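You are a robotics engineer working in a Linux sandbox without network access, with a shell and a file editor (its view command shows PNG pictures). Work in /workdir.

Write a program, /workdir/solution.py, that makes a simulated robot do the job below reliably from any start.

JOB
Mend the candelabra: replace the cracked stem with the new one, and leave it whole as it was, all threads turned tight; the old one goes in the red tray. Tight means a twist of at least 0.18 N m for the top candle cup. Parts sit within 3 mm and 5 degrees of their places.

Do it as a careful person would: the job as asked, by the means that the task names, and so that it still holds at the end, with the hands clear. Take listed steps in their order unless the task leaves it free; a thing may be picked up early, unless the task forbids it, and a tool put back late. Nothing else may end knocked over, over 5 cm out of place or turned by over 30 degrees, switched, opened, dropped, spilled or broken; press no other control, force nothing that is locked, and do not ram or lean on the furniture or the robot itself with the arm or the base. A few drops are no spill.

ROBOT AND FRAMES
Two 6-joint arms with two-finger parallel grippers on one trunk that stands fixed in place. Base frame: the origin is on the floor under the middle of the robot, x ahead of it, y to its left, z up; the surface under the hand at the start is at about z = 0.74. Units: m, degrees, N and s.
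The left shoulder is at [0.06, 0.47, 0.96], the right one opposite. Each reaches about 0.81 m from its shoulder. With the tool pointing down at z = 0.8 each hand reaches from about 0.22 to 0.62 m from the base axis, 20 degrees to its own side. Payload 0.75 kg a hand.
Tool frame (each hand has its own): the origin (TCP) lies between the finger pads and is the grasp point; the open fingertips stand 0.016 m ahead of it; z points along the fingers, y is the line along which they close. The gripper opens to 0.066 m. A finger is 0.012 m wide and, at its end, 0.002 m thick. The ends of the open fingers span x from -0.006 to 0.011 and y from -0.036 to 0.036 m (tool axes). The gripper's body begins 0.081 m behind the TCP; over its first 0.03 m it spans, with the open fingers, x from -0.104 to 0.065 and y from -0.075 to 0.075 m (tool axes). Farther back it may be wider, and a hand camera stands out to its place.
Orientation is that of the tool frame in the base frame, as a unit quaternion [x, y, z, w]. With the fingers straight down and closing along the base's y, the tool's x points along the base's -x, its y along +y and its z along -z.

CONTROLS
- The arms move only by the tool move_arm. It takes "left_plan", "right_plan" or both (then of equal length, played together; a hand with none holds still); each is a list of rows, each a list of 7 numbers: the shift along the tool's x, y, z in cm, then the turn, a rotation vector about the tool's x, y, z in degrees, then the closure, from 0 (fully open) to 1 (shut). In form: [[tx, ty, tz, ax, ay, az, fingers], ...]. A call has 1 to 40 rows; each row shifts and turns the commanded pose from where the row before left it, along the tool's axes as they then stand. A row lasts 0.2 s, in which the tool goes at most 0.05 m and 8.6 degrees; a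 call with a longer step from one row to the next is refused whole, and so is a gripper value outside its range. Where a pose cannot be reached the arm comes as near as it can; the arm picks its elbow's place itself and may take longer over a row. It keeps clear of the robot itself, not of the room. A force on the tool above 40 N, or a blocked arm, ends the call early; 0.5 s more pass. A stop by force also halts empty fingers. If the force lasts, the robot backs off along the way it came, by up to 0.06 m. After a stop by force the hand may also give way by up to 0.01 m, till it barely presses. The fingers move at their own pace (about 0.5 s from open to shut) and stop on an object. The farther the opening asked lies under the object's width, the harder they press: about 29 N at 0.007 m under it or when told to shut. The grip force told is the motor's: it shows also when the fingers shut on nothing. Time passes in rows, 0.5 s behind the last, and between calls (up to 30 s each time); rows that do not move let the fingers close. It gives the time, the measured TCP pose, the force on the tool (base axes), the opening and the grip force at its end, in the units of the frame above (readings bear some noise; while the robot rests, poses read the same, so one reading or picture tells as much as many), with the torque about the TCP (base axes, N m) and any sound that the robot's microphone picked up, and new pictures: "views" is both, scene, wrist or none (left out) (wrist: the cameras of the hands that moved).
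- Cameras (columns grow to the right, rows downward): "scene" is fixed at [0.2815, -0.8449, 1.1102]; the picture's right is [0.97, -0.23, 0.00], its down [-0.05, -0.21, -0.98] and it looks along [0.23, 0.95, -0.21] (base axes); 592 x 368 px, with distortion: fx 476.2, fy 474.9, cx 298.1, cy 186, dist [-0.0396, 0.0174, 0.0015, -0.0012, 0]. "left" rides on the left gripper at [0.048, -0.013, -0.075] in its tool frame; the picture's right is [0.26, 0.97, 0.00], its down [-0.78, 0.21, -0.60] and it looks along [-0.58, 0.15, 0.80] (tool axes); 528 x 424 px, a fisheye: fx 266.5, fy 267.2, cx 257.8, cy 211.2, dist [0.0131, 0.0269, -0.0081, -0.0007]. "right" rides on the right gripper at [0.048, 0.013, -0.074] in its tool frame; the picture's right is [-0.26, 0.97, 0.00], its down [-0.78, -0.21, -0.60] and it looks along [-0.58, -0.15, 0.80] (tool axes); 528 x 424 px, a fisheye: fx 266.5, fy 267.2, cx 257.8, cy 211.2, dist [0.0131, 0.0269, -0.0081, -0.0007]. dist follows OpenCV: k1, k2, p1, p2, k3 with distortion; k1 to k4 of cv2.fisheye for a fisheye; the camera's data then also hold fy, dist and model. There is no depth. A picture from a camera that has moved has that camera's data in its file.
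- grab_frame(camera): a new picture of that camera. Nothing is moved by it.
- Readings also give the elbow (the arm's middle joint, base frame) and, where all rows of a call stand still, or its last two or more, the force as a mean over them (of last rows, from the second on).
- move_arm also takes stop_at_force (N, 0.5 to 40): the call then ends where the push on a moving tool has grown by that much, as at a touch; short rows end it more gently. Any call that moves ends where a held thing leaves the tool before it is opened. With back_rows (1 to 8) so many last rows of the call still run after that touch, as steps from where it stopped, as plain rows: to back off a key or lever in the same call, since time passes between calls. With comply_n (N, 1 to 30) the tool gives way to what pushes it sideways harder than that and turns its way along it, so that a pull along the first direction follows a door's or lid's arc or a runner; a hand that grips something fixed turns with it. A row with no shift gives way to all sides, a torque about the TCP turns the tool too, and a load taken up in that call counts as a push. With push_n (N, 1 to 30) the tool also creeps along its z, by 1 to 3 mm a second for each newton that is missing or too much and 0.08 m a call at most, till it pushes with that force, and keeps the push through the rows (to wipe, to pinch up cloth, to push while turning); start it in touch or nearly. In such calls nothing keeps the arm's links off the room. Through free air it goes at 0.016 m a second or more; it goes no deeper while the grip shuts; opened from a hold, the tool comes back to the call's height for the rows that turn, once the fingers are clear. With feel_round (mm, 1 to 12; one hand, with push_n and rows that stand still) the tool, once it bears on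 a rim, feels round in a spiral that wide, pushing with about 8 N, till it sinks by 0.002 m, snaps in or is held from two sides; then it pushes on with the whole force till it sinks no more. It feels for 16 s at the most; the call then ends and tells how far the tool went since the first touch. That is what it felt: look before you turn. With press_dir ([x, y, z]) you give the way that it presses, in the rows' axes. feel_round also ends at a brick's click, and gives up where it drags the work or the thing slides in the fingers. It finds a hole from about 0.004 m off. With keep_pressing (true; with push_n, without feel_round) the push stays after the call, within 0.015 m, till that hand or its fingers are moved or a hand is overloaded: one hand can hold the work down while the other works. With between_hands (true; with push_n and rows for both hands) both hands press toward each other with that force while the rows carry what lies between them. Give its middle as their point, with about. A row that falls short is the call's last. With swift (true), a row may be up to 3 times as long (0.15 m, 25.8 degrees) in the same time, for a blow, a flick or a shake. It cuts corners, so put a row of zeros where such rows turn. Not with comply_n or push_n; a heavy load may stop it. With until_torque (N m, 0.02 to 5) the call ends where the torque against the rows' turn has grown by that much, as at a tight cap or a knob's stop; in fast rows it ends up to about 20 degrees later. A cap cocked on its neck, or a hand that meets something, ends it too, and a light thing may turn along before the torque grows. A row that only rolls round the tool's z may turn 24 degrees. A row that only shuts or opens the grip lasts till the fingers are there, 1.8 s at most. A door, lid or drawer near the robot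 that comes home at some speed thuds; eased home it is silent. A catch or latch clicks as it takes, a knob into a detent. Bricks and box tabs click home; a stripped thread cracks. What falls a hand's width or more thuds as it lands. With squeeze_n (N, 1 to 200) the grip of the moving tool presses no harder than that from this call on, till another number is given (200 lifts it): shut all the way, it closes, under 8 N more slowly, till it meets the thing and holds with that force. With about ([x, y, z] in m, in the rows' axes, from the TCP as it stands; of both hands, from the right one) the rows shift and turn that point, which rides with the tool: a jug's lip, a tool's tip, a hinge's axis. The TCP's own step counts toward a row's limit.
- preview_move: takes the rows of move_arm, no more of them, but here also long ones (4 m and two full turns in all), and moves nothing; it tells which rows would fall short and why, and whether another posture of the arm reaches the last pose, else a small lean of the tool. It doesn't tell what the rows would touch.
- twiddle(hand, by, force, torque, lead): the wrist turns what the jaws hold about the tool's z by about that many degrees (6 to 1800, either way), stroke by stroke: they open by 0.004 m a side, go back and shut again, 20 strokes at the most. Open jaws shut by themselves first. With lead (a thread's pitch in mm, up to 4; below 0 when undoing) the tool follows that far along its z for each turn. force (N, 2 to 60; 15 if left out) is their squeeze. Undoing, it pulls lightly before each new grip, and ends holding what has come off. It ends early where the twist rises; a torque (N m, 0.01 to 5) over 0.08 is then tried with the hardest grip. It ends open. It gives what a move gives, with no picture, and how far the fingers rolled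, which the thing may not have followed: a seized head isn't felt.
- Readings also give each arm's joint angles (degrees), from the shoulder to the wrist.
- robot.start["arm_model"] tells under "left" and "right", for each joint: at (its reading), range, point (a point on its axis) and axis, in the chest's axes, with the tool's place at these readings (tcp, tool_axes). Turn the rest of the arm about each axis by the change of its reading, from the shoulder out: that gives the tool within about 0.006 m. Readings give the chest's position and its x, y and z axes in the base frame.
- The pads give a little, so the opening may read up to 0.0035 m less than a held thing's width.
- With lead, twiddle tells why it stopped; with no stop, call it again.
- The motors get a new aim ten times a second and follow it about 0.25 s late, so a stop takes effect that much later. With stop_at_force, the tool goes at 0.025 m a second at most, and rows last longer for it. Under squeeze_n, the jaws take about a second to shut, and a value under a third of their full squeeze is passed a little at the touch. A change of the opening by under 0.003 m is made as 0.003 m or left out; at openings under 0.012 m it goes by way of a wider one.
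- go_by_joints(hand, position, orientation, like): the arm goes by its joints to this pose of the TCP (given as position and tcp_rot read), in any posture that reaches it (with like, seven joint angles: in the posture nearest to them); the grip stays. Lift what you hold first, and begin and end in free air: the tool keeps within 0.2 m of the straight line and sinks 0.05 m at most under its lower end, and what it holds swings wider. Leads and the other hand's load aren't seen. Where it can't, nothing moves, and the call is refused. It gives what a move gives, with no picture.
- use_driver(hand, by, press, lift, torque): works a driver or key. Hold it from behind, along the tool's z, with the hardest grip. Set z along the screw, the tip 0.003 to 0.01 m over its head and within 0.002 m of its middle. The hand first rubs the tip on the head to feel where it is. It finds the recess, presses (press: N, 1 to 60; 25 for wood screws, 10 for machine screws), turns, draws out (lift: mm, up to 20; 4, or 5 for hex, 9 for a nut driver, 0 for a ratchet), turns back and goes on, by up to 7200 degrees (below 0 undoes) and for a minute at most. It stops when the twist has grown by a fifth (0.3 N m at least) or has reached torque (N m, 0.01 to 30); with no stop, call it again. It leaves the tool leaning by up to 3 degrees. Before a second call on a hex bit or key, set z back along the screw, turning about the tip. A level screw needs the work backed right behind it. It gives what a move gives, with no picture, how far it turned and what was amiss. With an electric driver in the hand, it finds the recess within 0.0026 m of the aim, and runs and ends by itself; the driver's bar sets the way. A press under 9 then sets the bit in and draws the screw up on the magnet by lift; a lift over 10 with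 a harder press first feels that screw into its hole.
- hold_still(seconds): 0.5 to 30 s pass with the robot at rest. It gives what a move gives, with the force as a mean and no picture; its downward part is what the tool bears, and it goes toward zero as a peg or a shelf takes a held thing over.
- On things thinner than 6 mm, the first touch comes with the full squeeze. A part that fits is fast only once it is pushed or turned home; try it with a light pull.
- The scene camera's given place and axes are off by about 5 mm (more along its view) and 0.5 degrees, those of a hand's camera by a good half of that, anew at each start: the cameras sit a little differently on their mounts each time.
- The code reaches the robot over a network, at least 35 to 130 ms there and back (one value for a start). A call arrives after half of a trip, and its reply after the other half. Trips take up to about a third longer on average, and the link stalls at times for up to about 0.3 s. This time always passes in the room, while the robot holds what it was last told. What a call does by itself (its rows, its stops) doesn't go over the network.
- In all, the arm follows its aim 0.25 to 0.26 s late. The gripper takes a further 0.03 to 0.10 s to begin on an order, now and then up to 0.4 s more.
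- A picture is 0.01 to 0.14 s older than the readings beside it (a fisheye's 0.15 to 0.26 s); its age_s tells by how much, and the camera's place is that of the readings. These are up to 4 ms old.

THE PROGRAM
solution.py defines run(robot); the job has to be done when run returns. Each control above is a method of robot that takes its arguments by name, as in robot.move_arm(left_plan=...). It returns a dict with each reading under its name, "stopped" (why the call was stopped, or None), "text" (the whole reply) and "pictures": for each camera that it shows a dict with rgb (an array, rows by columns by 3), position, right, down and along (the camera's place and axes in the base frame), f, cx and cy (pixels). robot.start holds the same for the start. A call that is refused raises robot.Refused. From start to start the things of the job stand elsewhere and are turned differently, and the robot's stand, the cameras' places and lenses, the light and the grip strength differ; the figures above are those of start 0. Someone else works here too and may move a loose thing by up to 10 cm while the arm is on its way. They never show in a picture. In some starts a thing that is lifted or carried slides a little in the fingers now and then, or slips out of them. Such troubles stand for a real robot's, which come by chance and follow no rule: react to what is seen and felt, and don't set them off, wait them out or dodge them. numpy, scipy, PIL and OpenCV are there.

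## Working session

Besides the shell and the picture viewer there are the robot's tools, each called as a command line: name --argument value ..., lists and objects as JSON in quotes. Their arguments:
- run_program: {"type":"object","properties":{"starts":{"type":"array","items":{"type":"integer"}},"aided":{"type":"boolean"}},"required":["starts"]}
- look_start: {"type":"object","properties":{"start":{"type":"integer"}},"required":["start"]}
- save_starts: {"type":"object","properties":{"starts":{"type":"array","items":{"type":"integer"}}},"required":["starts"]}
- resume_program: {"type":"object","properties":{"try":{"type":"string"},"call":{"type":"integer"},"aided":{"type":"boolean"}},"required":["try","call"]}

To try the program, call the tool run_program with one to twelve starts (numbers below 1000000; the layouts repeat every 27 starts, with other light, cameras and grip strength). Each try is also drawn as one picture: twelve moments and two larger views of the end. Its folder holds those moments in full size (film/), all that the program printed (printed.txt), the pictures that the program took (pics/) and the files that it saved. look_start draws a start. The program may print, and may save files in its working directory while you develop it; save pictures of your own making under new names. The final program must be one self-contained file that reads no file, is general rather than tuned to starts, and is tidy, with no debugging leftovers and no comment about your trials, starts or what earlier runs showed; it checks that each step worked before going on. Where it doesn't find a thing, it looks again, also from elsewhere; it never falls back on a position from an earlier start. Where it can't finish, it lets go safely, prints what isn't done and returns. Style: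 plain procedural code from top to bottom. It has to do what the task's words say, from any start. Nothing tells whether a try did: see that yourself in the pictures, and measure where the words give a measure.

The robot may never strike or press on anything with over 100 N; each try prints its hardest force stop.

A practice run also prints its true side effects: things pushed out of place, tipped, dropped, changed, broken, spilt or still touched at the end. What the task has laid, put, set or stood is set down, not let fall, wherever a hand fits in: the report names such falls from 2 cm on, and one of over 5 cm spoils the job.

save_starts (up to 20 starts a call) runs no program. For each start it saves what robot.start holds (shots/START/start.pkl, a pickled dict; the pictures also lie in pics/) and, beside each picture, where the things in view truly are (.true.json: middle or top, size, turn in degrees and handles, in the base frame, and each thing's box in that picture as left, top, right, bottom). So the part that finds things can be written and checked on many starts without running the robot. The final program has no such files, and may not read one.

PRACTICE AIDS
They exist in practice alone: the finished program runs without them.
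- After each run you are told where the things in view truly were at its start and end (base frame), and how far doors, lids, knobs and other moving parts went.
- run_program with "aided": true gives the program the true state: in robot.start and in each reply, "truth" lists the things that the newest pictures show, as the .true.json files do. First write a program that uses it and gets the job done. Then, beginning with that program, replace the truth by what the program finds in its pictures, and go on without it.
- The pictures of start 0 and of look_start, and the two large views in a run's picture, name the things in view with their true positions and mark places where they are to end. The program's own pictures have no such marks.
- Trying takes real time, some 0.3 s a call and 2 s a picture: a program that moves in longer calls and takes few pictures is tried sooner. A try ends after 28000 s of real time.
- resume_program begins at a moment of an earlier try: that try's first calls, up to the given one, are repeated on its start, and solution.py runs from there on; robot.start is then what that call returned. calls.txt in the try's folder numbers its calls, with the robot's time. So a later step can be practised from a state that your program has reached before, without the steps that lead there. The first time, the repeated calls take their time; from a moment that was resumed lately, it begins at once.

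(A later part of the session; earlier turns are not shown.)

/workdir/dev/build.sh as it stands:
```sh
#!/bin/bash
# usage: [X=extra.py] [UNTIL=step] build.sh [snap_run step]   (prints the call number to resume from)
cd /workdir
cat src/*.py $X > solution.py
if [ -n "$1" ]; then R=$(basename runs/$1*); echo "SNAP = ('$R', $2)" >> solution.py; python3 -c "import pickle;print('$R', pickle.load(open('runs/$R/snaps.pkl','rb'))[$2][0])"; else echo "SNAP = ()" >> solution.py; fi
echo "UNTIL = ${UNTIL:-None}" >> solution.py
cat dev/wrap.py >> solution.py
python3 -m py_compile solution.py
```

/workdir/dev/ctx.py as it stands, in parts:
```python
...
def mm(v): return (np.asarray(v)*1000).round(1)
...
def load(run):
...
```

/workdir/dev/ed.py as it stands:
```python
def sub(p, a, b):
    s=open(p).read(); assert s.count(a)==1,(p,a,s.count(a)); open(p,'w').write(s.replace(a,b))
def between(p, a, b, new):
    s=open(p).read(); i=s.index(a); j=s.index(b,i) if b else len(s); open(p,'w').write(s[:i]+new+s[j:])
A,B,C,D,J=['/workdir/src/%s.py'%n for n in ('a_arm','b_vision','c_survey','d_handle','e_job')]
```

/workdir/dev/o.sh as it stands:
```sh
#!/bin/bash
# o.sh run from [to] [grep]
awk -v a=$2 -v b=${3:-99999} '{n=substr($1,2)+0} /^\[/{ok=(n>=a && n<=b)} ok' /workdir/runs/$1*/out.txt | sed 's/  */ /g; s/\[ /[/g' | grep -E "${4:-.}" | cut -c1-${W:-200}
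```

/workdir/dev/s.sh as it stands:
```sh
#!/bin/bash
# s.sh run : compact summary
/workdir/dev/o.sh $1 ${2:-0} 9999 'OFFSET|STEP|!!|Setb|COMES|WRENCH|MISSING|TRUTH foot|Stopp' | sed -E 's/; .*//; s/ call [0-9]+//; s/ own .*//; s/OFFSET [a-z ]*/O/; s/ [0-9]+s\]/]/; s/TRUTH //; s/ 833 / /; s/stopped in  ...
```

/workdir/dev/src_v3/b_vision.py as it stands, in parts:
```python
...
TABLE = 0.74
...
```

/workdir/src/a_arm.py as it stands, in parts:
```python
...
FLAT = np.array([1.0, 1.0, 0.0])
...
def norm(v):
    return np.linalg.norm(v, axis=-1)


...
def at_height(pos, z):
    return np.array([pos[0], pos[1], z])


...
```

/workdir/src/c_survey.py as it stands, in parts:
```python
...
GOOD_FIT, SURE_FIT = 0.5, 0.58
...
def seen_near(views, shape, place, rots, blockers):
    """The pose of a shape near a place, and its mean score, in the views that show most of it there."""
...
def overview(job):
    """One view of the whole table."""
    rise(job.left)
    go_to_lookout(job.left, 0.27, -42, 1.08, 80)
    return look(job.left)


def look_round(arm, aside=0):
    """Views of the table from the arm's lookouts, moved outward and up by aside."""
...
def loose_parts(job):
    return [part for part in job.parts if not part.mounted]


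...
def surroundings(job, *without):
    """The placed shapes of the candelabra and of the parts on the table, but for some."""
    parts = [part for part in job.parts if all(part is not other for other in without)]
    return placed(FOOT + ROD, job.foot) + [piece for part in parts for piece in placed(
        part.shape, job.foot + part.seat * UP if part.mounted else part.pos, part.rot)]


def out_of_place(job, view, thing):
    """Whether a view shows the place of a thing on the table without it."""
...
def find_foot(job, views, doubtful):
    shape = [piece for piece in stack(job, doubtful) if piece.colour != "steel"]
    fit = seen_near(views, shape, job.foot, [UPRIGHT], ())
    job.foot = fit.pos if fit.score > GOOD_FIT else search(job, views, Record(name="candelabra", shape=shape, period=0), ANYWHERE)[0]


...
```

```bash
cd /workdir && python3 - <<'E'
exec(open('dev/ed.py').read())
between(C,'def take_stock(','    find_foot(job, views, doubtful)','''def still_there(job, views, thing):
    """Whether some views show a thing on the table near its place; if so, note where."""
    fit = seen_near(views, thing.shape, thing.pos, [thing.rot], surroundings(job, thing))
    if fit.score > GOOD_FIT:
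        thing.pos = at_height(fit.pos, TABLE)
    return fit.score > GOOD_FIT


def take_stock(job, doubtful=None):
    """Check from above that all things are where they are believed to be; if not, find them and plan anew."""
    view = overview(job)
    things = [thing for thing in [job.tray] + loose_parts(job) if thing is not doubtful]
    if all(part is not doubtful for part in job.parts) and not any(out_of_place(job, view, thing) for thing in things):
        return
    views = [view] + look_round(job.left) + look_round(job.right)
    missing = [thing for thing in things if not still_there(job, views, thing)]
''')
E
cat > dev/t15.py <<'E'
exec(open('/workdir/dev/ctx.py').read())
import time
job,L,view=load('028_start57')
S=pickle.load(open('runs/028_start57/snaps.pkl','rb')); o=pickle.loads(S[8][1])
for n in ('new','collar','branches','ball','pan','cup','old'):
    for k in ('pos','rot','mounted'): setattr(getattr(job,n),k,getattr(getattr(o,n),k))
job.foot=o.foot
views=[view(i) for i in range(282,297,2)]
for t in [job.tray]+loose_parts(job):
    t0=time.process_time()
    print(t.name, end=' ')
    for d in ((0,0),(.03,0),(0,.03),(-.03,0),(0,-.03),(.04,.03),(-.04,.03),(0.0,-.07)):
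        f=seen_near(views,t.shape,t.pos+[*d,0],[t.rot],surroundings(job,t)); print('%.2f/%d'%(f.score,mm(norm((f.pos-t.pos)*FLAT))),end=' ')
    print('%.1fs'%((time.process_time()-t0)/8))
E
python3 dev/t15.py
```

```text
tray 0.87/3 0.55/11 0.51/8 0.64/9 0.61/2 0.24/31 0.43/28 0.28/54 0.1s
cracked stem 0.72/5 0.54/9 0.45/6 0.34/20 0.47/13 0.29/31 0.30/45 0.22/75 0.1s
new stem 0.75/0 0.34/16 0.32/7 0.50/7 0.29/16 0.14/33 0.23/35 0.11/65 0.1s
collar 0.92/2 0.39/11 0.80/2 0.68/3 0.40/52 0.22/42 0.13/55 0.00/70 0.1s
arm piece 0.75/0 0.43/8 0.42/2 0.41/7 0.57/3 0.17/50 0.29/68 0.14/51 0.2s
ball 0.85/1 0.67/2 0.51/20 0.44/13 0.44/6 0.18/40 0.22/41 0.06/66 0.1s
drip pan 0.92/2 0.40/11 0.93/3 0.93/3 0.35/8 0.25/60 0.14/62 0.21/64 0.1s
candle cup 0.67/6 0.25/7 0.70/7 0.29/9 0.24/5 0.18/50 0.19/32 0.09/68 0.1s
```

```bash
cd /workdir && dev/build.sh && cp -r src dev/src_v4 && nproc && df -h . | tail -1 && du -sh runs
```

```text
2
/dev/vda        252G  3.2G   78G   4% /
1.6G	runs
```

run_program --starts '[67,66,83,77]' --aided true

```text
start 67: the program ran to its end; ended at 494 s after 283 calls; force stops 0; side effects: none; picture: runs/030_start67/film.png
truly, at the start (base frame, m): candelabra foot middle [0.378, -0.008, 0.833], turned -71.0 degrees; new stem middle [0.482, 0.282, 0.773], turned -86.0 degrees; brass collar middle [0.378, -0.008, 0.84], turned -71.0 degrees; brass arm piece middle [0.378, -0.008, 0.87], turned -71.0 degrees; white china ball middle [0.378, -0.008, 0.887], turned -71.0 degrees; brass drip pan middle [0.378, -0.008, 0.909], turned -71.0 degrees; top candle cup middle [0.378, -0.008, 0.933], turned -71.0 degrees; cracked stem middle [0.378, -0.008, 0.8], turned -71.0 degrees; scrap tray top [0.478, -0.161, 0.744],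 turned -89.0 degrees; red tray middle [0.478, -0.161, 0.754], turned -89.0 degrees; brush middle [0.37, -0.435, 0.784], turned -88.0 degrees; cedar block middle [0.295, -0.435, 0.779], turned -73.0 degrees; folded grey shorts middle [0.336, -0.432, 0.763], turned -89.0 degrees; folded black shorts middle [0.323, -0.442, 0.747], turned -91.0 degrees
truly, at the end (base frame, m): candelabra foot middle [0.381, -0.006, 0.833], turned -67.0 degrees; new stem middle [0.482, 0.282, 0.773], turned -86.0 degrees; brass collar middle [0.568, 0.142, 0.747], turned -44.0 degrees; brass arm piece middle [0.51, 0.071, 0.763], turned -41.0 degrees; white china ball middle [0.287, -0.107, 0.756], turned -79.0 degrees; brass drip pan middle [0.619, 0.193, 0.746], turned -38.0 degrees; top candle cup middle [0.356, 0.346, 0.758], turned 24.0 degrees; cracked stem middle [0.48, -0.159, 0.776], turned -84.0 degrees; scrap tray top [0.478, -0.161, 0.744], turned -89.0 degrees; cedar ring middle [0.335, 0.505, 0.79], turned -81.0 degrees; folded orange t-shirt middle [0.336, 0.51, 0.771], turned -89.0 degrees; folded red t-shirt middle [0.335, 0.502, 0.75], turned -91.0 degrees; blue shorts middle [0.571, 0.48, 0.775], its own corners (two of the hem, then the upper outer ends) [[0.522, 0.496, 0.745], [0.564, 0.38, 0.745], [0.605, 0.428, 0.745], [0.602, 0.473, 0.745]], the middle of its top edge [0.665, 0.509, 0.749], 26% lying open; brush middle [0.37, -0.435, 0.784], turned -88.0 degrees; tub middle [0.567, 0.48, 0.777], turned -90.0 degrees; folded grey shorts middle [0.336, -0.432, 0.763], turned -89.0 degrees
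Setback: the cracked stem is not in the tray.
Stopped: there is no room on the table. Not done: put the cracked stem in the tray, put on the new stem, put on the collar, put on the arm piece, put on the ball, put on the drip pan, put on the candle cup, tighten the candle cup, check all parts up to the candle cup.
 real 792 s cpu 48

start 66: the program ran to its end; ended at 1185 s after 674 calls; force stops 0; side effects: none; picture: runs/030_start66/film.png
truly, at the start (base frame, m): candelabra foot middle [0.364, 0.082, 0.833], turned 41.0 degrees; new stem middle [0.51, 0.34, 0.773], turned -100.0 degrees; brass collar middle [0.364, 0.082, 0.84], turned 41.0 degrees; brass arm piece middle [0.364, 0.082, 0.87], turned 41.0 degrees; white china ball middle [0.364, 0.082, 0.887], turned 41.0 degrees; brass drip pan middle [0.364, 0.082, 0.909], turned 41.0 degrees; top candle cup middle [0.364, 0.082, 0.933], turned 41.0 degrees; cracked stem middle [0.364, 0.082, 0.8], turned 41.0 degrees; scrap tray top [0.464, -0.084, 0.744], turned -94.0 degrees; cedar block middle [0.295, -0.335, 0.779], turned -73.0 degrees; red tray middle [0.464, -0.084, 0.754], turned -94.0 degrees; brush middle [0.37, -0.335, 0.784], turned -88.0 degrees; folded grey shorts middle [0.336, -0.332, 0.763], turned -89.0 degrees; folded black shorts middle [0.323, -0.342, 0.747], turned -91.0 degrees
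truly, at the end (base frame, m): candelabra foot middle [0.369, 0.08, 0.833], turned 41.0 degrees; new stem middle [0.369, 0.079, 0.8], turned -135.0 degrees; brass collar middle [0.37, 0.08, 0.84], turned 43.0 degrees; brass arm piece middle [0.369, 0.079, 0.87], turned 41.0 degrees; white china ball middle [0.369, 0.079, 0.887], turned 41.0 degrees; brass drip pan middle [0.37, 0.08, 0.909], turned 43.0 degrees; top candle cup middle [0.369, 0.08, 0.933], turned 121.0 degrees; cracked stem middle [0.469, -0.084, 0.776], turned 17.0 degrees; scrap tray top [0.464, -0.083, 0.744], turned -94.0 degrees; brush middle [0.37, -0.335, 0.784], turned -88.0 degrees; folded grey shorts middle [0.336, -0.332, 0.763], turned -89.0 degrees; green t-shirt middle [0.57, -0.301, 0.776], its own corners (two of the hem, then the upper outer ends) [[0.491, -0.305, 0.745], [0.563, -0.297, 0.745], [0.619, -0.399, 0.745], [0.515, -0.224, 0.745]], the middle of its top edge [0.654, -0.324, 0.749], 21% lying open; folded black shorts middle [0.323, -0.342, 0.747], turned -91.0 degrees; white tray middle [0.567, -0.31, 0.765], turned -90.0 degrees; red tray middle [0.464, -0.083, 0.754], turned -94.0 degrees; cedar ring middle [0.335, 0.605, 0.79], turned -81.0 degrees
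Setback: the thread does not take the candle cup.
The candle cup is tight: the wrist read 0.36 N m.
The candelabra is mended.
 real 1915 s cpu 106

start 83: the program ran to its end; ended at 1226 s after 733 calls; force stops 0; side effects: none; picture: runs/030_start83/film.png
truly, at the start (base frame, m): candelabra foot middle [0.449, 0.038, 0.833], turned -14.0 degrees; new stem middle [0.484, 0.286, 0.773], turned -74.0 degrees; brass collar middle [0.449, 0.038, 0.84], turned -14.0 degrees; brass arm piece middle [0.449, 0.038, 0.87], turned -14.0 degrees; white china ball middle [0.449, 0.038, 0.887], turned -14.0 degrees; brass drip pan middle [0.449, 0.038, 0.909], turned -14.0 degrees; top candle cup middle [0.449, 0.038, 0.933], turned -14.0 degrees; cracked stem middle [0.449, 0.038, 0.8], turned -14.0 degrees; scrap tray top [0.521, -0.115, 0.744], turned -91.0 degrees; brush middle [0.37, -0.385, 0.784], turned -88.0 degrees; red tray middle [0.521, -0.115, 0.754], turned -91.0 degrees; cedar block middle [0.295, -0.385, 0.779], turned -73.0 degrees; folded grey shorts middle [0.336, -0.382, 0.763], turned -89.0 degrees; folded black shorts middle [0.323, -0.392, 0.747], turned -91.0 degrees; green t-shirt middle [0.57, -0.351, 0.776], its own corners (two of the hem, then the upper outer ends) [[0.491, -0.355, 0.745], [0.563, -0.347, 0.745], [0.619, -0.449, 0.745], [0.515, -0.274, 0.745]], the middle of its top edge [0.654, -0.374, 0.749], 21% lying open; white tray middle [0.567, -0.36, 0.765], turned -90.0 degrees
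truly, at the end (base frame, m): candelabra foot middle [0.45, 0.041, 0.833], turned -12.0 degrees; new stem middle [0.449, 0.04, 0.8], turned -98.0 degrees; brass collar middle [0.45, 0.04, 0.84], turned -11.0 degrees; brass arm piece middle [0.449, 0.041, 0.87], turned -12.0 degrees; white china ball middle [0.45, 0.041, 0.887], turned -9.0 degrees; brass drip pan middle [0.45, 0.041, 0.909], turned -10.0 degrees; top candle cup middle [0.45, 0.041, 0.933], turned -170.0 degrees; cracked stem middle [0.524, -0.115, 0.776], turned -42.0 degrees; scrap tray top [0.521, -0.115, 0.744], turned -91.0 degrees; brush middle [0.37, -0.385, 0.784], turned -88.0 degrees; folded grey shorts middle [0.336, -0.382, 0.763], turned -89.0 degrees; green t-shirt middle [0.57, -0.351, 0.776], its own corners (two of the hem, then the upper outer ends) [[0.491, -0.355, 0.745], [0.563, -0.347, 0.745], [0.619, -0.449, 0.745], [0.515, -0.274, 0.745]], the middle of its top edge [0.654, -0.374, 0.749], 21% lying open; folded black shorts middle [0.323, -0.392, 0.747], turned -91.0 degrees; white tray middle [0.567, -0.36, 0.765], turned -90.0 degrees; red tray middle [0.521, -0.115, 0.754], turned -91.0 degrees; cedar ring middle [0.335, 0.555, 0.79], turned -81.0 degrees
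Setback: the candle cup slipped out.
The candle cup is tight: the wrist read 0.37 N m.
The candelabra is mended.
 real 1858 s cpu 101

start 77: the program ran to its end; ended at 689 s after 381 calls; force stops 0; side effects: none; picture: runs/030_start77/film.png
truly, at the start (base frame, m): candelabra foot middle [0.462, 0.172, 0.833], turned 32.0 degrees; new stem middle [0.515, 0.322, 0.773], turned -127.0 degrees; brass collar middle [0.462, 0.172, 0.84], turned 32.0 degrees; brass arm piece middle [0.462, 0.172, 0.87], turned 32.0 degrees; white china ball middle [0.462, 0.172, 0.887], turned 32.0 degrees; brass drip pan middle [0.462, 0.172, 0.909], turned 32.0 degrees; top candle cup middle [0.462, 0.172, 0.933], turned 32.0 degrees; cracked stem middle [0.462, 0.172, 0.8], turned 32.0 degrees; scrap tray top [0.425, -0.101, 0.744], turned -90.0 degrees; red tray middle [0.425, -0.101, 0.754], turned -90.0 degrees; cedar ring middle [0.335, 0.555, 0.79], turned -81.0 degrees; folded orange t-shirt middle [0.336, 0.56, 0.771], turned -89.0 degrees; cedar block middle [0.295, -0.385, 0.779], turned -73.0 degrees; folded grey shorts middle [0.336, -0.382, 0.763], turned -89.0 degrees; brush middle [0.37, -0.385, 0.784], turned -88.0 degrees
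truly, at the end (base frame, m): candelabra foot middle [0.461, 0.172, 0.833], turned 32.0 degrees; new stem middle [0.439, 0.019, 0.766], turned -161.0 degrees; brass collar middle [0.602, 0.193, 0.747], turned 41.0 degrees; brass arm piece middle [0.382, 0.362, 0.763], turned -18.0 degrees; white china ball middle [0.283, -0.107, 0.756], turned 7.0 degrees; brass drip pan middle [0.281, 0.318, 0.746], turned 36.0 degrees; top candle cup middle [0.285, -0.012, 0.758], turned 76.0 degrees; cracked stem middle [0.427, -0.105, 0.776], turned 2.0 degrees; scrap tray top [0.425, -0.104, 0.744], turned -91.0 degrees; cedar ring middle [0.335, 0.555, 0.79], turned -81.0 degrees; brush middle [0.37, -0.385, 0.784], turned -88.0 degrees; folded orange t-shirt middle [0.336, 0.56, 0.771], turned -89.0 degrees; cedar block middle [0.295, -0.385, 0.779], turned -73.0 degrees; folded grey shorts middle [0.336, -0.382, 0.763], turned -89.0 degrees; folded red t-shirt middle [0.335, 0.552, 0.75], turned -91.0 degrees; blue shorts middle [0.571, 0.531, 0.775], its own corners (two of the hem, then the upper outer ends) [[0.521, 0.548, 0.745], [0.563, 0.432, 0.745], [0.604, 0.48, 0.745], [0.601, 0.525, 0.745]], the middle of its top edge [0.664, 0.561, 0.749], 26% lying open
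Setback: the cracked stem is not in the tray.
Setback: the new stem slipped out.
Stopped: there is no room on the table. Not done: put on the new stem, put on the collar, put on the arm piece, put on the ball, put on the drip pan, put on the candle cup, tighten the candle cup, check all parts up to the candle cup.
 real 1067 s cpu 71
```

```bash
cd /workdir; for s in 67 66 83 77; do echo == $s; dev/s.sh 030_start$s | cut -c1-420; done
```

```text
== 67

[0] STEP 0 prepare ['new stem'] 
[25] STEP 1 loosen ['candle cup'] [55] WRENCH [0.01 0.06 0.11 0.11 0.1 0.11 0.09 0.09 0.08 0.09 0.08 0.06 0.04 0.05 0.05] [57] foot 378 -7 y-71 t0 [75] foot 379 -6 y-69 t0 [82] foot 380 -5 y-68 t0 [89] foot 380 -6 y-68 t0 
[94] STEP 2 put_aside ['candle cup'] [97] foot 380 -5 y-67 t0 [111] COMES False [114] foot 381 -6 y-67 t0 [119] COMES True 
[129] STEP 3 put_aside ['drip pan'] 
[151] STEP 4 put_aside ['ball'] 
[170] STEP 5 put_aside ['arm piece'] 
[198] STEP 6 put_aside ['collar'] 
[218] STEP 7 discard ['cracked stem'] Setback: the cracked stem is not in the tray. Stopped: there is no room on the table. Not done: put the cracked stem in the tray, put on the new stem, put on the collar, put on the arm piece, put on the ball, put on the drip pan, put on the candl 
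== 66

[0] STEP 0 prepare ['new stem'] 
[25] STEP 1 loosen ['candle cup'] [55] WRENCH [0.07 0.13 0.1 0.1 0.11 0.09 0.08 0.07 0.06 0.06 0.06 0.07 0.05 0.04 0.04] [57] foot 363 82 y41 t0 
[86] STEP 2 put_aside ['candle cup'] [103] COMES False [106] foot 364 81 y41 t0 [111] COMES True 
[121] STEP 3 put_aside ['drip pan'] 
[141] STEP 4 put_aside ['ball'] 
[162] STEP 5 put_aside ['arm piece'] 
[190] STEP 6 put_aside ['collar'] 
[210] STEP 7 discard ['cracked stem'] [233] !! None ["left hand out of reach, approached as far as the arm can: row 3 (row 3: the arm can't take that pose from this posture Setback: the cracked stem is not in the tray. 
[279] STEP 8 mount ['new stem'] [302] !! None ["left hand out of reach, approached as far as the arm can: row 10 (row 10: the arm would meet the robot's body [303] !! None ["left hand out of reach, approached as far as the arm can: row 3 (row 3: the arm would meet the robot's body [318] O[-2. 0.9 -6.3] across 2.2 [325] O[-1.5 -6.1 11.7] across -1.8 [327] !! None ["right hand out of reach, approached as far as the arm
[333] STEP 9 mount ['collar'] [349] O[-2.5 -1.2 -7.5] across 1.5 [353] O[-0.8 -1.9 6.4] across -0.3 
[360] STEP 10 mount ['arm piece'] [375] O[4.5 2.5 -7.5] across -2.5 [380] O[3.1 4.1 8.8] across -0.5 
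[396] STEP 11 mount ['ball'] [414] O[2.6 1.5 -7.4] across -1.4 [421] O[2. 3.1 5.6] across -0.0 
[428] STEP 12 mount ['drip pan'] [446] O[-1.9 -1.2 -1.6] across 1.0 [453] O[2.2 5.3 -0.4] across 0.9 [459] O[0.1 -0.4 7.3] across -0.3 
[466] STEP 13 mount ['candle cup'] [482] O[0.7 0.7 -4.8] across -0.3 [484] O[0.1 0.1 2.3] across -0.0 [488] COMES True [493] O[1.7 4.4 -8. ] across 0.9 [499] O[1.5 3. 1.4] across 0.3 [503] COMES True [508] O[1.1 0.6 -7.4] across -0.6 [512] foot 364 80 y41 t0 [512] O[2.5 4.6 0.9] across 0.4 [520] O[3.3 5.7 1.5] across 0.2 [524] COMES True Setback: the thread does not take the candle cup. [575] O[2.4 1.8 -5.1] across -
[597] STEP 14 tighten ['candle cup'] [599] foot 369 80 y41 t0 [645] !!  the torque grew by the amount asked [666] WRENCH [0.09 0.19 0.17 0.19 0.24 0.25 0.25 0.29 0.33 0.36] 
[666] STEP 15 inspect ['candle cup'] 
== 83

[0] STEP 0 prepare ['new stem'] 
[25] STEP 1 loosen ['candle cup'] [52] WRENCH [0.07 0.1 0.08 0.09 0.09 0.1 0.09 0.09 0.09 0.06 0.07 0.07 0.05 0.08 0.08] [54] foot 450 40 y-11 t0 [84] !!  the held thing left the tool Setback: the candle cup slipped out. [106] !! None ["left hand out of reach, approached as far as the arm can: row 5 (row 5: the arm can't take that pose from this posture 
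[119] STEP 2 put_aside ['candle cup'] [137] !!  the held thing left the tool Setback: the candle cup slipped out. [144] foot 450 41 y-10 t0 [180] COMES True 
[190] STEP 3 put_aside ['drip pan'] [211] !! None ["left hand out of reach, approached as far as the arm can: row 1 (row 1: the arm can't take that pose from this posture 
[212] STEP 4 put_aside ['ball'] 
[232] STEP 5 put_aside ['arm piece'] 
[262] STEP 6 put_aside ['collar'] 
[281] STEP 7 discard ['cracked stem'] Setback: the cracked stem is not in the tray. 
[348] STEP 8 mount ['new stem'] Setback: the new stem is not where it was. [417] O[-3.3 -1.2 -10.9] across 1.8 [421] O[-2.7 -4.4 9.5] across -0.7 
[428] STEP 9 mount ['collar'] [445] !! None ["right hand out of reach, approached as far as the arm can: row 10 (row 10: the arm can't take that pose from this posture [448] O[1.6 0.4 -5.5] across -0.9 [452] O[0.5 0.9 6.8] across 0.2 
[459] STEP 10 mount ['arm piece'] [478] O[0.5 0.7 2.5] across 0.1 [485] O[1. -0.1 6.7] across -0.9 
[507] STEP 11 mount ['ball'] [526] O[0. -1.6 -2.9] across -1.1 [530] O[0.2 -1. 4.7] across -0.8 
[537] STEP 12 mount ['drip pan'] [555] O[-1.8 -1.9 -4.2] across 0.2 [562] O[-5.2 -5.4 6.4] across 0.5 
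[584] STEP 13 mount ['candle cup'] [600] O[1.4 -2.6 -3.9] across -2.7 [607] O[-0.3 -0.8 -0.8] across -0.3 [610] O[0.1 0.4 2.4] across 0.2 [615] COMES False 
[617] STEP 14 tighten ['candle cup'] [632] !!  the held thing left the tool Setback: the candle cup slipped out. [639] foot 450 41 y-11 t0 [678] foot 449 41 y-11 t0 [704] !!  the torque grew by the amount asked [707] foot 450 41 y-11 t0 [725] WRENCH [-0.04 0.03 0.16 0.17 0.18 0.21 0.22 0.22 0.23 0.27 0.3 0.32 0.37] 
[725] STEP 15 inspect ['candle cup'] [728] foot 450 41 y-12 t0 
== 77

[0] STEP 0 prepare ['new stem'] 
[25] STEP 1 loosen ['candle cup'] [54] WRENCH [0.03 0.08 0.1 0.1 0.07 0.08 0.09 0.06 0.05 0.05 0.05 0.06 0.05 0.05 0.06] [85] !!  the held thing left the tool Setback: the candle cup slipped out. 
[118] STEP 2 put_aside ['candle cup'] [134] COMES False [137] foot 461 172 y32 t0 [143] COMES True 
[153] STEP 3 put_aside ['drip pan'] 
[174] STEP 4 put_aside ['ball'] 
[195] STEP 5 put_aside ['arm piece'] 
[222] STEP 6 put_aside ['collar'] 
[243] STEP 7 discard ['cracked stem'] Setback: the cracked stem is not in the tray. 
[306] STEP 8 mount ['new stem'] [338] !!  the held thing left the tool Setback: the new stem slipped out. Stopped: there is no room on the table. Not done: put on the new stem, put on the collar, put on the arm piece, put on the ball, put on the drip pan, put on the candle cup, tighten the candle cup, che 
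```

```bash
cd /workdir; dev/o.sh 030_start77 328 345 | cut -c1-150; echo; dev/o.sh 030_start83 348 362 | cut -c1-150;  dev/o.sh 030_start83 362 400 'TRUTH|PLAN|margin'| cut -c1-250; echo; dev/o.sh 030_start83 83 84 | cut -c1-150; dev/o.sh 030_start77 84 85 | cut -c1-150
```

```text
[328 601s] mv l 6 [453.4 0.9 1002.7] err [1. 0.4 2.7] q [-4. 77. 1.] F [2.1 -3. 1.7] gap 66.0
[329 606s] mv l 12 [429.8 30.8 998.1] err [1.5 2.3 -1.9] q [-5. -4. 2.] F [0.6 -0.3 -1.2] gap 66.0
[330 610s] mv l 10 [432.6 27.9 809.8] err [4.3 -0.5 6.6] q [-5. -34. 2.] F [0.1 0.3 0.3] gap 66.0
[331 610s] TRUTH new 459 -13 773 y-155 t0
[331 610s] fit#198 l blue1 [460.4 -12.2 739. ] tilt [0.4 0. ] yaw -33 sc 0.69 sup 0.87 n 150
[332 612s] mv l 3 [439.2 16.6 791.8] err [1.8 1.3 -0.2] q [-4. -31. 1.] F [0.3 0.3 -0.4] gap 66.0
[333 614s] mv l 5 [459.6 -8.8 776.8] err [1.9 0.2 -0.4] q [-5. -28. 2.] F [1.3 -0.8 -1.5] gap 66.0
[334 614s] TRUTH stem 427 -103 776 y2 t0; tray 425 -103 754 y-91 t0
[334 614s] fit#199 l blue1 [460.6 -12.6 738.9] tilt [0.6 0.4] yaw -34 sc 0.61 sup 0.78 n 226
[335 615s] mv l 1 [459.7 -10.6 777.5] err [2. 0.9 -0.3] q [-4. -28. 1.] F [0.3 -0.5 -0.4] gap 66.0
[336 616s] mv l 1 [459.2 -10.7 777.6] err [1. 0.1 0.4] q [-5. -28. 1.] F [-0.1 0.2 -0.9] gap 66.0
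[337 618s] gap l 0 -> 49.6 [459.1 -10.7 777.7]
[338 621s] !! stopped in row 8 (left hand): the held thing left the tool; the commanded pose is now the measured one ['stopped in row 8 (left hand): t
Setback: the new stem slipped out.
[339 622s] gap r 66.0 -> 66.0 [412.5 -284.6 1061.8]
[340 623s] mv r 1 [413.1 -283.5 1063.1] err [-0.1 -1.2 3.1] q [-3. 63. -4.] F [-0.4 -0.5 -0.1] gap 66.0
[341 625s] gap l 66.0 -> 66.0 [461.5 -13.4 817.7]
[342 628s] mv l 6 [462.1 -14.1 1011.3] err [0.6 -0.7 11.3] q [-9. -1. 6.] F [0.5 -0.9 -0. ] gap 66.0
[343 632s] mv l 14 [417. 438.7 1040.6] err [-1.6 0.2 0.6] q [-5. 45. 1.] F [0.5 -0.4 -0.9] gap 66.0
[344 635s] mv l 8 [258.7 291.2 1080.3] err [-2. 2. 0.3] q [-4. 85. 0.] F [-0.4 0.5 -2.1] gap 66.0
[345 635s] TRUTH new 439 19 766 y-161 t90; stem 427 -105 776 y2 t0; tray 425 -104 754 y-91 t0

[348 588s] fit#209 l blue1 [481.7 288.2 733.1] tilt [-0. 0.] yaw 1 sc 0.81 sup 0.93 n 40
[348 588s] fit#210 l brass1 [372.6 254.6 739.2] tilt [0. 0.] yaw 12 sc 0.95 sup 1.00 n 28
[348 588s] fit#211 l brass17 [557.6 136.1 732.1] tilt [0. -0.] yaw 146 sc 0.73 sup 0.81 n 93
[348 588s] fit#212 l white1 [304.9 309.5 736.7] tilt [-0. -0.] yaw 14 sc 0.91 sup 0.94 n 32
[348 588s] fit#213 l brass1 [376.4 367.5 743. ] tilt [-0. -0.] yaw 24 sc 0.95 sup 1.00 n 42
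[348 588s] fit#214 l brass3 [291.4 227.4 741. ] tilt [-0. -0.] yaw -9 sc 0.69 sup 0.80 n 41
[348 588s] STEP 8 call 348 mount ['new stem']
[349 590s] mv l 1 [260.8 289.9 1081.4] err [0.2 0.6 1.4] q [-3. 82. -2.] F [-1. -0.2 -1.9] gap 66.0
[350 590s] fit#215 l blue1 [480.9 288.2 733.2] tilt [-0. 0.] yaw -0 sc 0.80 sup 0.90 n 40
[350 590s] fit#216 l brass1 [372. 254.6 739.1] tilt [0. -0.] yaw 12 sc 0.95 sup 1.00 n 28
[350 590s] fit#217 l brass17 [556.8 136.3 732. ] tilt [0. -0.] yaw 146 sc 0.70 sup 0.75 n 93
[350 590s] fit#218 l white1 [304.2 309.5 737.1] tilt [-0. -0.] yaw 14 sc 0.91 sup 0.94 n 32
[350 590s] fit#219 l brass1 [375.6 367.5 742.7] tilt [-0. -0.] yaw 23 sc 0.94 sup 0.98 n 42
[350 590s] fit#220 l brass3 [290.7 227.3 740.4] tilt [0. 0.] yaw -9 sc 0.66 sup 0.78 n 41
[351 593s] mv l 7 [466.6 295.9 997.5] err [-0.4 1.5 -2.5] q [-3. 58. -1.] F [1.3 0.9 -0.2] gap 66.0
[352 596s] mv l 9 [462.4 292.9 829.8] err [-4.6 -1.5 -5.9] q [-3. 28. -1.] F [-1.9 0.1 -0.2] gap 66.0
[353 596s] fit#221 l blue1 [479.3 285.5 738.2] tilt [0. 0.] yaw 0 sc 0.81 sup 0.87 n 126
[354 598s] mv l 3 [468.1 286.9 807.6] err [-2.2 -2.6 -3.5] q [-4. 25. -1.] F [-0.9 1.1 -0.1] gap 66.0
[355 599s] mv l 5 [478.3 280.8 775.9] err [-1.8 -4.3 -1.9] q [-4. 21. -1.] F [-0.3 0.7 0.3] gap 66.0
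[356 599s] fit#222 l blue1 [477.7 286.4 738.5] tilt [0.5 -0.2] yaw 0 sc 0.79 sup 0.90 n 203
[357 601s] mv l 1 [477.2 284.9 774.3] err [-1.2 -2.6 -2.5] q [-4. 21. -1.] F [0.4 -0.2 -1.8] gap 66.0
[358 602s] mv l 1 [477.9 286.7 774.6] err [-0.5 -0.4 -2.3] q [-2. 21. -2.] F [0.8 -0.6 -1.7] gap 66.0
[359 603s] mv l 1 [478. 286.5 775.9] err [0.1 0.9 -1. ] q [-2. 22. -2.] F [0.3 -0.4 -0.9] gap 66.0
[360 605s] gap l 0 -> 50.5 [477.6 286. 776. ]
[361 607s] mv l 6 [475.7 287.2 804.7] err [-1.8 1.3 -2.8] q [-3. 26. -1.] F [0.8 -0.4 -2.2] gap 50.5
[362 609s] mv l 6 [477. 293.2 1001.8] err [1.2 6. 1.8] q [-3. 59. -2.] F [0.2 -0.4 -1.6] gap 50.5
[365 615s] TRUTH new 343 -92 842 y-113 t0
[373 632s] TRUTH new 341 -93 773 y-113 t0
[398 670s] PLAN foot [442.9 40.6] relay [335. -90.] [('new ', 0, [337, -93]), ('coll', 0, [372, 253]), ('arm ', 0, [556, 135]), ('ball', 0, [304, 309]), ('drip', 0, [375, 367]), ('cand', 0, [291, 226]

[83 142s] gap l 0 -> 29.8 [443.8 41.2 948.4]
[84 145s] !! stopped in row 10 (left hand): the held thing left the tool; the commanded pose is now the measured one ['stopped in row 10 (left hand): 
Setback: the candle cup slipped out.
[84 148s] gap l 0 -> 29.2 [465.7 173.9 946.2]
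[85 152s] !! stopped in row 14 (left hand): the held thing left the tool; the commanded pose is now the measured one ['stopped in row 14 (left hand): 
Setback: the candle cup slipped out.
```

```bash
cd /workdir && dev/o.sh 030_start83 365 374 | cut -c1-150; python3 - <<'E'
import pickle
for s,i in ((83,84),(83,137),(83,632),(77,85),(77,338)):
    L=pickle.load(open('runs/030_start%d/log.pkl'%s,'rb')); r=L[i][2]; print(s,i,r['left_finger_gap'],r['left_gripper_force'],r['left_position'],L[i-1][2]['left_finger_gap'],L[i-1][2]['left_gripper_force'],L[i-1][2]['left_position'],[l for l in r['text'].split('\n') if not l.startswith(('left','right','chest','time','stopped'))])
E
dev/o.sh 030_start77 243 306 'Setb|TRUTH|fit#.* r blue' | cut -c1-150; dev/o.sh 030_start67 218 306 'Setb|TRUTH|fit#.* r blue' | cut -c1-150
```

```text
[365 615s] TRUTH new 343 -92 842 y-113 t0
[365 615s] fit#223 l blue1 [336.4 -90.7 809.2] tilt [-0.4 0.3] yaw -40 sc 0.70 sup 0.89 n 180
[365 615s] HOLD [10.6 -0.1 35.7] pitch 72.9 side 0.0
[366 617s] mv l 4 [332.5 -91.2 789.8] err [-2.4 -1.5 2.6] q [-2. 52. -2.] F [-2.2 4.5 -0.7] gap 50.5
[367 619s] mv l 5 [334.3 -91.6 776.7] err [-0.6 -2. 1.4] q [-3. 50. -3.] F [-0.5 2.1 0.8] gap 50.5
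[368 620s] gap l 67.0 -> 66.0 [334.2 -91.3 776.9]
[369 622s] mv l 4 [328.9 -80.1 821.8] err [0.7 -0.8 1.9] q [-3. 53. -3.] F [0.7 -0.2 -0.8] gap 66.0
[370 624s] mv l 6 [329.9 -79.7 1004.3] err [1. 0.4 4.3] q [-3. 73. -2.] F [2.4 -5. 1.6] gap 66.0
[371 628s] mv l 12 [308.2 -43.1 1002.8] err [-1. -2.7 2.8] q [-5. -8. 1.] F [0.1 0.2 -1.5] gap 66.0
[372 632s] mv l 10 [309.3 -45.3 809.1] err [0.2 -4.9 5.9] q [-3. -38. -2.] F [0.1 -0.1 0.3] gap 66.0
[373 632s] TRUTH new 341 -93 773 y-113 t0
[373 632s] fit#224 l blue1 [339.9 -98.9 738.3] tilt [-0.3 0.2] yaw -41 sc 0.45 sup 0.45 n 131
Setback: the new stem is not where it was.
[374 633s] gap r 66.0 -> 66.0 [414.4 -282.8 1062.6]
83 84 0.0295 4.8 [0.4466, 0.0385, 0.9502] 0.0298 4.1 [0.4478, 0.0388, 0.9531] []
83 137 0.0273 3.7 [0.4467, 0.0421, 0.9445] 0.0279 3.7 [0.4449, 0.0403, 0.9447] []
83 632 0.0285 1.7 [0.4431, 0.0394, 0.9477] 0.0288 5.5 [0.4464, 0.0443, 0.9478] []
77 85 0.0272 2.2 [0.4591, 0.1734, 0.9505] 0.0292 3.5 [0.4602, 0.176, 0.95] []
77 338 0.0 25.5 [0.4766, 0.0021, 0.8174] 0.0496 33.2 [0.4745, 0.0052, 0.7772] []
[246 442s] TRUTH collar 602 193 747 y41 t0
[258 470s] TRUTH stem 410 9 844 y18 t0
[267 492s] TRUTH stem 409 7 773 y17 t0
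[267 492s] fit#148 r blue1 [413.3 11.3 738.9] tilt [-0.3 -0.1] yaw -15 sc 0.76 sup 0.91 n 131
[270 497s] fit#149 r blue1 [412. 10.8 739. ] tilt [-0.9 -0.6] yaw -18 sc 0.65 sup 0.74 n 214
[276 511s] TRUTH stem 425 -104 846 y3 t1
[278 512s] TRUTH stem 426 -103 847 y3 t0
[278 512s] fit#151 r blue1 [428.7 -100.2 813.4] tilt [-0.2 -0.2] yaw -27 sc 0.78 sup 0.92 n 198
[284 524s] TRUTH stem 427 -102 776 y3 t0
Setback: the cracked stem is not in the tray.
[221 384s] TRUTH collar 568 142 747 y-44 t0
[233 413s] TRUTH stem 366 171 846 y-55 t0
[242 433s] TRUTH stem 368 169 773 y-56 t0
[242 433s] fit#135 r blue1 [362.1 168.7 736.4] tilt [0.4 -0.8] yaw 12 sc 0.73 sup 0.86 n 135
[245 436s] fit#136 r blue1 [362.8 167.6 736.3] tilt [-0.6 -0.6] yaw 11 sc 0.63 sup 0.63 n 219
[251 449s] TRUTH stem 476 -162 849 y-83 t0
[253 450s] TRUTH stem 479 -160 852 y-83 t0
[253 450s] fit#138 r blue1 [476.9 -162. 815.9] tilt [-1.7 -0.5] yaw -18 sc 0.69 sup 0.72 n 207
[259 463s] TRUTH stem 480 -159 776 y-84 t0
Setback: the cracked stem is not in the tray.
```

```bash
cd /workdir && python3 dev/fits.py 030_start77 3 0.6 c284 c345 199 && cp dev/m.png dev/z.png && python3 dev/fits.py 030_start83 1 0.6 224 && python3 -c "
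import cv2,numpy as np
cv2.imwrite('dev/m.png',np.hstack([cv2.imread('dev/z.png'),cv2.imread('dev/m.png')]))"
```

```text
(no output)
```

View /workdir/dev/m.png

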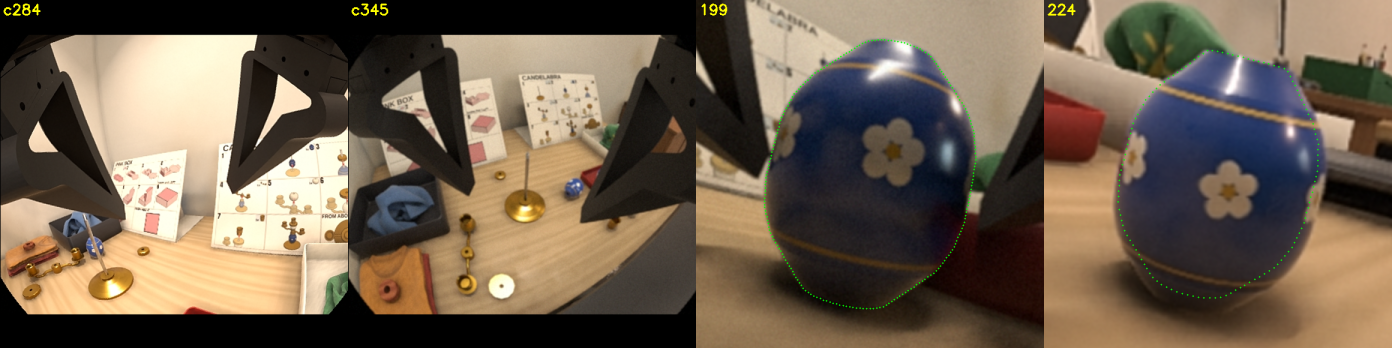

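```bash
cd /workdir && dev/o.sh 030_start66 478 524 'mv l|TRUTH|HOLD|OFFSET|COMES|r brass3' | sed -E 's/ [0-9]+s\]/]/; s/ gap.*//; s/TRUTH.*cup/cup/' | cut -c1-130; echo; dev/o.sh 030_start66 570 599 'mv l|TRUTH|HOLD|OFFSET|COMES' | sed -E 's/ [0-9]+s\]/]/; s/ gap.*//; s/TRUTH.*cup/cup/' | cut -c1-130
```

```text
[478] mv l 7 [359.3 81. 998.8] err [-2.6 0.4 -1.2] q [2. 65. -3.] F [-0.4 -0.7 -1.1]
[479] cup 361 82 989 y147 t1
[479] HOLD [5.5 0. 25. ] pitch 75.2 side -0.6
[481] mv l 4 [362.8 79.4 958.4] err [-0.4 0.4 -2.3] q [1. 62. -3.] F [1.6 -1.7 0. ]
[482] cup 364 80 948 y147 t3
[482] fit#247 r brass3 [362.5 76.9 931.8] tilt [0.5 -0.8] yaw -103 sc 0.89 sup 1.00 n 38
[482] OFFSET candle cup [0.7 0.7 -4.8] across -0.3 own [0.5 -0.4 -5.7]
[483] mv l 1 [363.4 78.6 951.4] err [0.2 -1.6 2.7] q [2. 62. -3.] F [-0.8 -0.2 1.1]
[484] cup 365 80 941 y147 t4
[484] fit#249 r brass3 [363.1 77. 924.8] tilt [1. -1.8] yaw -103 sc 0.82 sup 0.95 n 38
[484] OFFSET candle cup [0.1 0.1 2.3] across -0.0 own [0.2 -0. 1.3]
[487] mv l 10 [364.9 78.8 951.5] err [1.1 0.1 1.1] q [-10. 72. 60.] F [-1.1 2.9 -1. ]
[488] mv l 3 [369.4 73.8 963.1] err [2.6 -2.2 1.8] q [-10. 73. 60.] F [0.7 -0.8 0.2]
[488] COMES True
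[489] mv l 10 [364.8 80.1 994.6] err [1.8 0.9 1. ] q [2. 68. -3.] F [0.6 0.1 -1.4]
[490] cup 366 81 984 y147 t3
[490] HOLD [5.5 0.2 25. ] pitch 75.2 side -1.0
[492] mv l 4 [363.2 77.4 960.6] err [0.2 -1.4 0.1] q [2. 62. -3.] F [2.7 -2.2 -0.5]
[493] cup 365 78 951 y147 t3
[493] fit#253 r brass3 [363.6 76.7 934.2] tilt [-0. -1.2] yaw -104 sc 0.87 sup 0.97 n 38
[493] OFFSET candle cup [1.7 4.4 -8. ] across 0.9 own [-0.3 1.4 -8.1]
[494] mv l 1 [361.7 79.2 953.9] err [-1.1 1.3 -1.9] q [2. 62. -3.] F [-1. 1.7 -2.2]
[495] mv l 1 [364.6 76.8 958.2] err [1.9 -1.3 2.5] q [2. 62. -3.] F [-0.5 -0.7 -1.4]
[496] mv l 1 [363.9 77.8 956.9] err [1.5 -0.7 1.3] q [2. 62. -3.] F [1.9 -1.9 -0.3]
[497] mv l 1 [363. 79.3 954.3] err [0.5 0.9 -1.3] q [2. 62. -3.] F [1. -0.1 -1.2]
[498] mv l 1 [363.5 78.8 951.5] err [1.1 0.3 3.7] q [2. 62. -3.] F [-0.7 2.5 -0.3]
[499] cup 364 80 941 y147 t5
[499] fit#255 r brass3 [364.2 77.9 924.7] tilt [0.7 -2.3] yaw -103 sc 0.82 sup 0.92 n 39
[499] OFFSET candle cup [1.5 3. 1.4] across 0.3 own [-0.2 -0.5 1. ]
[502] mv l 10 [364.3 79. 951.5] err [0.4 -0.1 1. ] q [-10. 72. 60.] F [2. -2.4 -0.8]
[503] mv l 3 [367. 76. 962.7] err [0.9 -0.1 1.3] q [-10. 72. 60.] F [2.5 -2.1 -0.8]
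[503] COMES True
[504] mv l 10 [364.1 79.6 993.3] err [1.1 0.8 0.7] q [2. 67. -3.] F [1.6 -1.1 -0.1]
[505] cup 366 80 983 y147 t3
[505] HOLD [5.5 0.2 25.1] pitch 75.2 side -0.9
[507] mv l 4 [362.8 79.7 961. ] err [0. 0.7 0.3] q [2. 62. -3.] F [0.9 -0.3 -1.1]
[508] cup 364 81 951 y147 t3
[508] fit#259 r brass3 [362.3 77.2 934.4] tilt [-0. -1.] yaw -104 sc 0.85 sup 0.92 n 39
[508] OFFSET candle cup [1.1 0.6 -7.4] across -0.6 own [-0. -0.7 -8.3]
[509] mv l 1 [362.1 79.9 958.2] err [-0.9 1.5 1.6] q [2. 62. -3.] F [-2.4 2.3 -1.5]
[510] mv l 1 [362.7 79.1 957.4] err [-1.1 1.8 0.4] q [2. 62. -3.] F [-1.8 2.2 -2.6]
[511] mv l 1 [364. 77.9 951.9] err [0.1 0.9 2.6] q [2. 62. -3.] F [-0.1 1. 3.5]
[512] cup 365 79 942 y147 t7
[512] fit#261 r brass3 [363.2 76.4 925.2] tilt [0.2 -1.8] yaw -104 sc 0.73 sup 0.80 n 40
[512] OFFSET candle cup [2.5 4.6 0.9] across 0.4 own [-1. 0.7 0.8]
[513] mv l 1 [363.9 78.2 952.2] err [-0.2 1.3 -4.9] q [2. 62. -3.] F [0.8 -1.7 -0.3]
[514] mv l 1 [364.4 77.3 958.9] err [-0.1 0.1 2.8] q [2. 62. -3.] F [0.4 -1.3 -0.6]
[515] mv l 1 [363.7 79.3 954.6] err [-0.1 1.4 -1.2] q [2. 62. -3.] F [0.9 -0.3 -2.1]
[516] mv l 1 [364.3 78.6 955.2] err [0. 1.3 -0.8] q [2. 62. -3.] F [2. -2. -0.4]
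[517] mv l 1 [363.7 78.8 956.4] err [-0.2 0.9 0.6] q [2. 62. -3.] F [1.2 -0.6 -1.7]
[518] mv l 1 [363.8 78. 956.2] err [-0.5 0.6 0.2] q [2. 63. -3.] F [-0.1 -1. -1.4]
[519] mv l 1 [364.6 77.3 952. ] err [-0.3 0.8 3.4] q [2. 62. -3.] F [-1.7 0.4 4. ]
[520] cup 366 78 942 y147 t7
[520] fit#263 r brass3 [362.5 73.4 924.9] tilt [0.4 -1.7] yaw -104 sc 0.59 sup 0.62 n 42
[520] OFFSET candle cup [3.3 5.7 1.5] across 0.2 own [-1.5 1.4 0.7]
[523] mv l 10 [364.5 78.1 951.8] err [-0.6 0.5 0.8] q [-11. 72. 61.] F [-0.6 0.8 -2.4]
[524] mv l 3 [367. 75.3 962.9] err [0.7 0.1 1.2] q [-11. 72. 61.] F [0.2 -1. -1.3]
[524] COMES True

[570] mv l 7 [319.9 295.4 999.1] err [-1.2 1. -0.9] q [2. 58. -2.] F [0.5 -0.2 -0.8]
[571] mv l 7 [364.2 80.2 1004.2] err [-0.5 1.8 4.2] q [2. 65. -3.] F [-1. 1.6 -1.5]
[572] cup 365 82 993 y147 t0
[572] HOLD [7.5 -0.1 25.3] pitch 74.5 side -0.2
[574] mv l 5 [362.9 78.4 958.4] err [-2.2 0.3 -3.2] q [2. 61. -3.] F [0.6 -0.6 -1.6]
[575] cup 363 81 947 y147 t3
[575] OFFSET candle cup [2.4 1.8 -5.1] across -1.1 own [2.3 -0.6 -4.8]
[576] mv l 1 [365.6 78.9 957. ] err [1.9 1.2 0.6] q [2. 61. -3.] F [-1.5 1.4 -1.9]
[577] mv l 1 [363.1 77.6 956.9] err [-0.4 -0.2 0.5] q [2. 61. -3.] F [-0.7 1.5 -2.1]
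[578] mv l 1 [364.9 78.9 955.5] err [1. 1.5 -1.1] q [2. 61. -3.] F [-0.1 -0.3 -0.3]
[579] mv l 1 [364.8 78.3 955.9] err [0.8 0.8 -0.6] q [2. 61. -3.] F [0.9 -0.6 -1.3]
[580] mv l 1 [364.7 78.4 954.7] err [1.1 0.9 6. ] q [2. 62. -3.] F [-1.7 2.5 1.6]
[581] cup 365 81 944 y147 t3
[581] OFFSET candle cup [1.2 3.1 -1.5] across 0.6 own [0.6 -0.8 -1.1]
[582] mv l 1 [365.3 77.4 955.8] err [0.9 0.6 -4.2] q [2. 61. -3.] F [2.2 -2.9 -0.4]
[583] mv l 1 [364. 78.7 955.9] err [1. 0.5 -0.2] q [2. 61. -3.] F [-0.2 0.3 -1.7]
[584] mv l 1 [364.1 78.7 954.5] err [1.4 0. 6.2] q [2. 61. -3.] F [-1.9 0.5 1.2]
[585] cup 364 81 944 y147 t3
[585] OFFSET candle cup [1. 1. -1.] across -0.3 own [1.2 -1.1 -0.9]
[586] mv l 1 [364.7 77.8 959.6] err [1.5 -0.2 0. ] q [2. 61. -3.] F [1.8 -3.3 -0.3]
[587] mv l 1 [363.8 79.5 954.8] err [1.4 0.5 -1.4] q [2. 61. -3.] F [-1.4 0.1 -1.3]
[588] mv l 1 [363.9 78.8 956.2] err [1.1 0.3 -0.1] q [2. 61. -3.] F [-0.1 -0.7 -0.4]
[589] mv l 1 [363.5 77.9 951.4] err [0.6 -0.5 2.8] q [2. 61. -3.] F [-1.3 0.9 0.1]
[590] cup 364 80 940 y147 t0
[590] OFFSET candle cup [1.2 0.2 2.7] across -1.0 own [1.8 -0.4 2.2]
[593] mv l 10 [364.6 78.2 951.2] err [2. 0.5 0.8] q [-11. 71. 60.] F [-0.1 -0.8 0.6]
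[594] mv l 3 [367.5 78.3 951.7] err [1. 3. -9.3] q [-10. 71. 60.] F [2.4 -3.3 -9.6]
[595] mv l 3 [368.6 79.2 951.6] err [4. 1. 0.4] q [-11. 70. 60.] F [1. -1.5 -3.5]
[595] COMES False
[597] mv l 4 [371.4 90.1 997.6] err [2. 0.4 2.1] q [-10. 78. 60.] F [1.3 -0.9 1.9]
[598] mv l 10 [365.8 77.5 1005.5] err [1. -0.5 2.4] q [2. 92. -3.] F [2.4 -1.7 1.6]
[599] cup 369 80 940 y93 t0
```

```bash
cd /workdir && cat > dev/t16.py <<'E'
import pickle,glob,re,sys,numpy as np
res={}
for d in sorted(sum([glob.glob('/workdir/runs/%s*'%r) for r in sys.argv[1:]],[])):
    L=pickle.load(open(d+'/log.pkl','rb')); hold=None
    for l in open(d+'/out.txt'):
        if 'HOLD' in l: hold=(int(l[1:].split()[0]),l.split('pitch')[1].split()[0])
        m=re.match(r'\[(\d+) .*OFFSET ([a-z ]*) \[',l)
        if m and hold:
            def tr(i):
                t=[t for t in L[i][2]['truth'] if m[2] in t['name']]; return t[0] if t else {}
            res.setdefault(m[2],[]).append('%s>%s(%s)'%(tr(hold[0]).get('tilt'),tr(int(m[1])).get('tilt'),hold[1])); hold=None; last=tr(int(m[1]))
for k,v in res.items(): print(k,' '.join(v))
print(last)
E
python3 dev/t16.py 027 028 030
```

```text
new stem 1>0(25.2) 1>0(24.2) 0>2(23.2) 0>1(23.3) 0>2(23.1)
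collar 0>2(69.9) 1>2(70.5) 1>0(71.6) 0>2(70.4) 1>2(69.7)
arm piece 0>0(74.0) 0>0(74.0) 0>1(73.8) 0>0(74.2) 0>1(73.6)
ball 0>0(72.1) 0>0(72.0) 0>1(72.0) 1>1(71.9) 1>1(72.4)
drip pan 1>2(71.3) 0>0(71.9) 0>1(70.8) 0>0(71.8) 1>1(70.8)
candle cup 0>3(74.7) 1>2(73.6) 0>3(74.8) 1>3(75.2) 3>3(75.2) 3>3(75.2) 0>3(74.5) 0>0(72.5)
{'name': 'top candle cup', 'centre': [0.451, 0.046, 0.948], 'size': [0.032, 0.03, 0.036], 'yaw': -143.0, 'tilt': 0, 'foot_top_z': [0.929, 0.966]}
```

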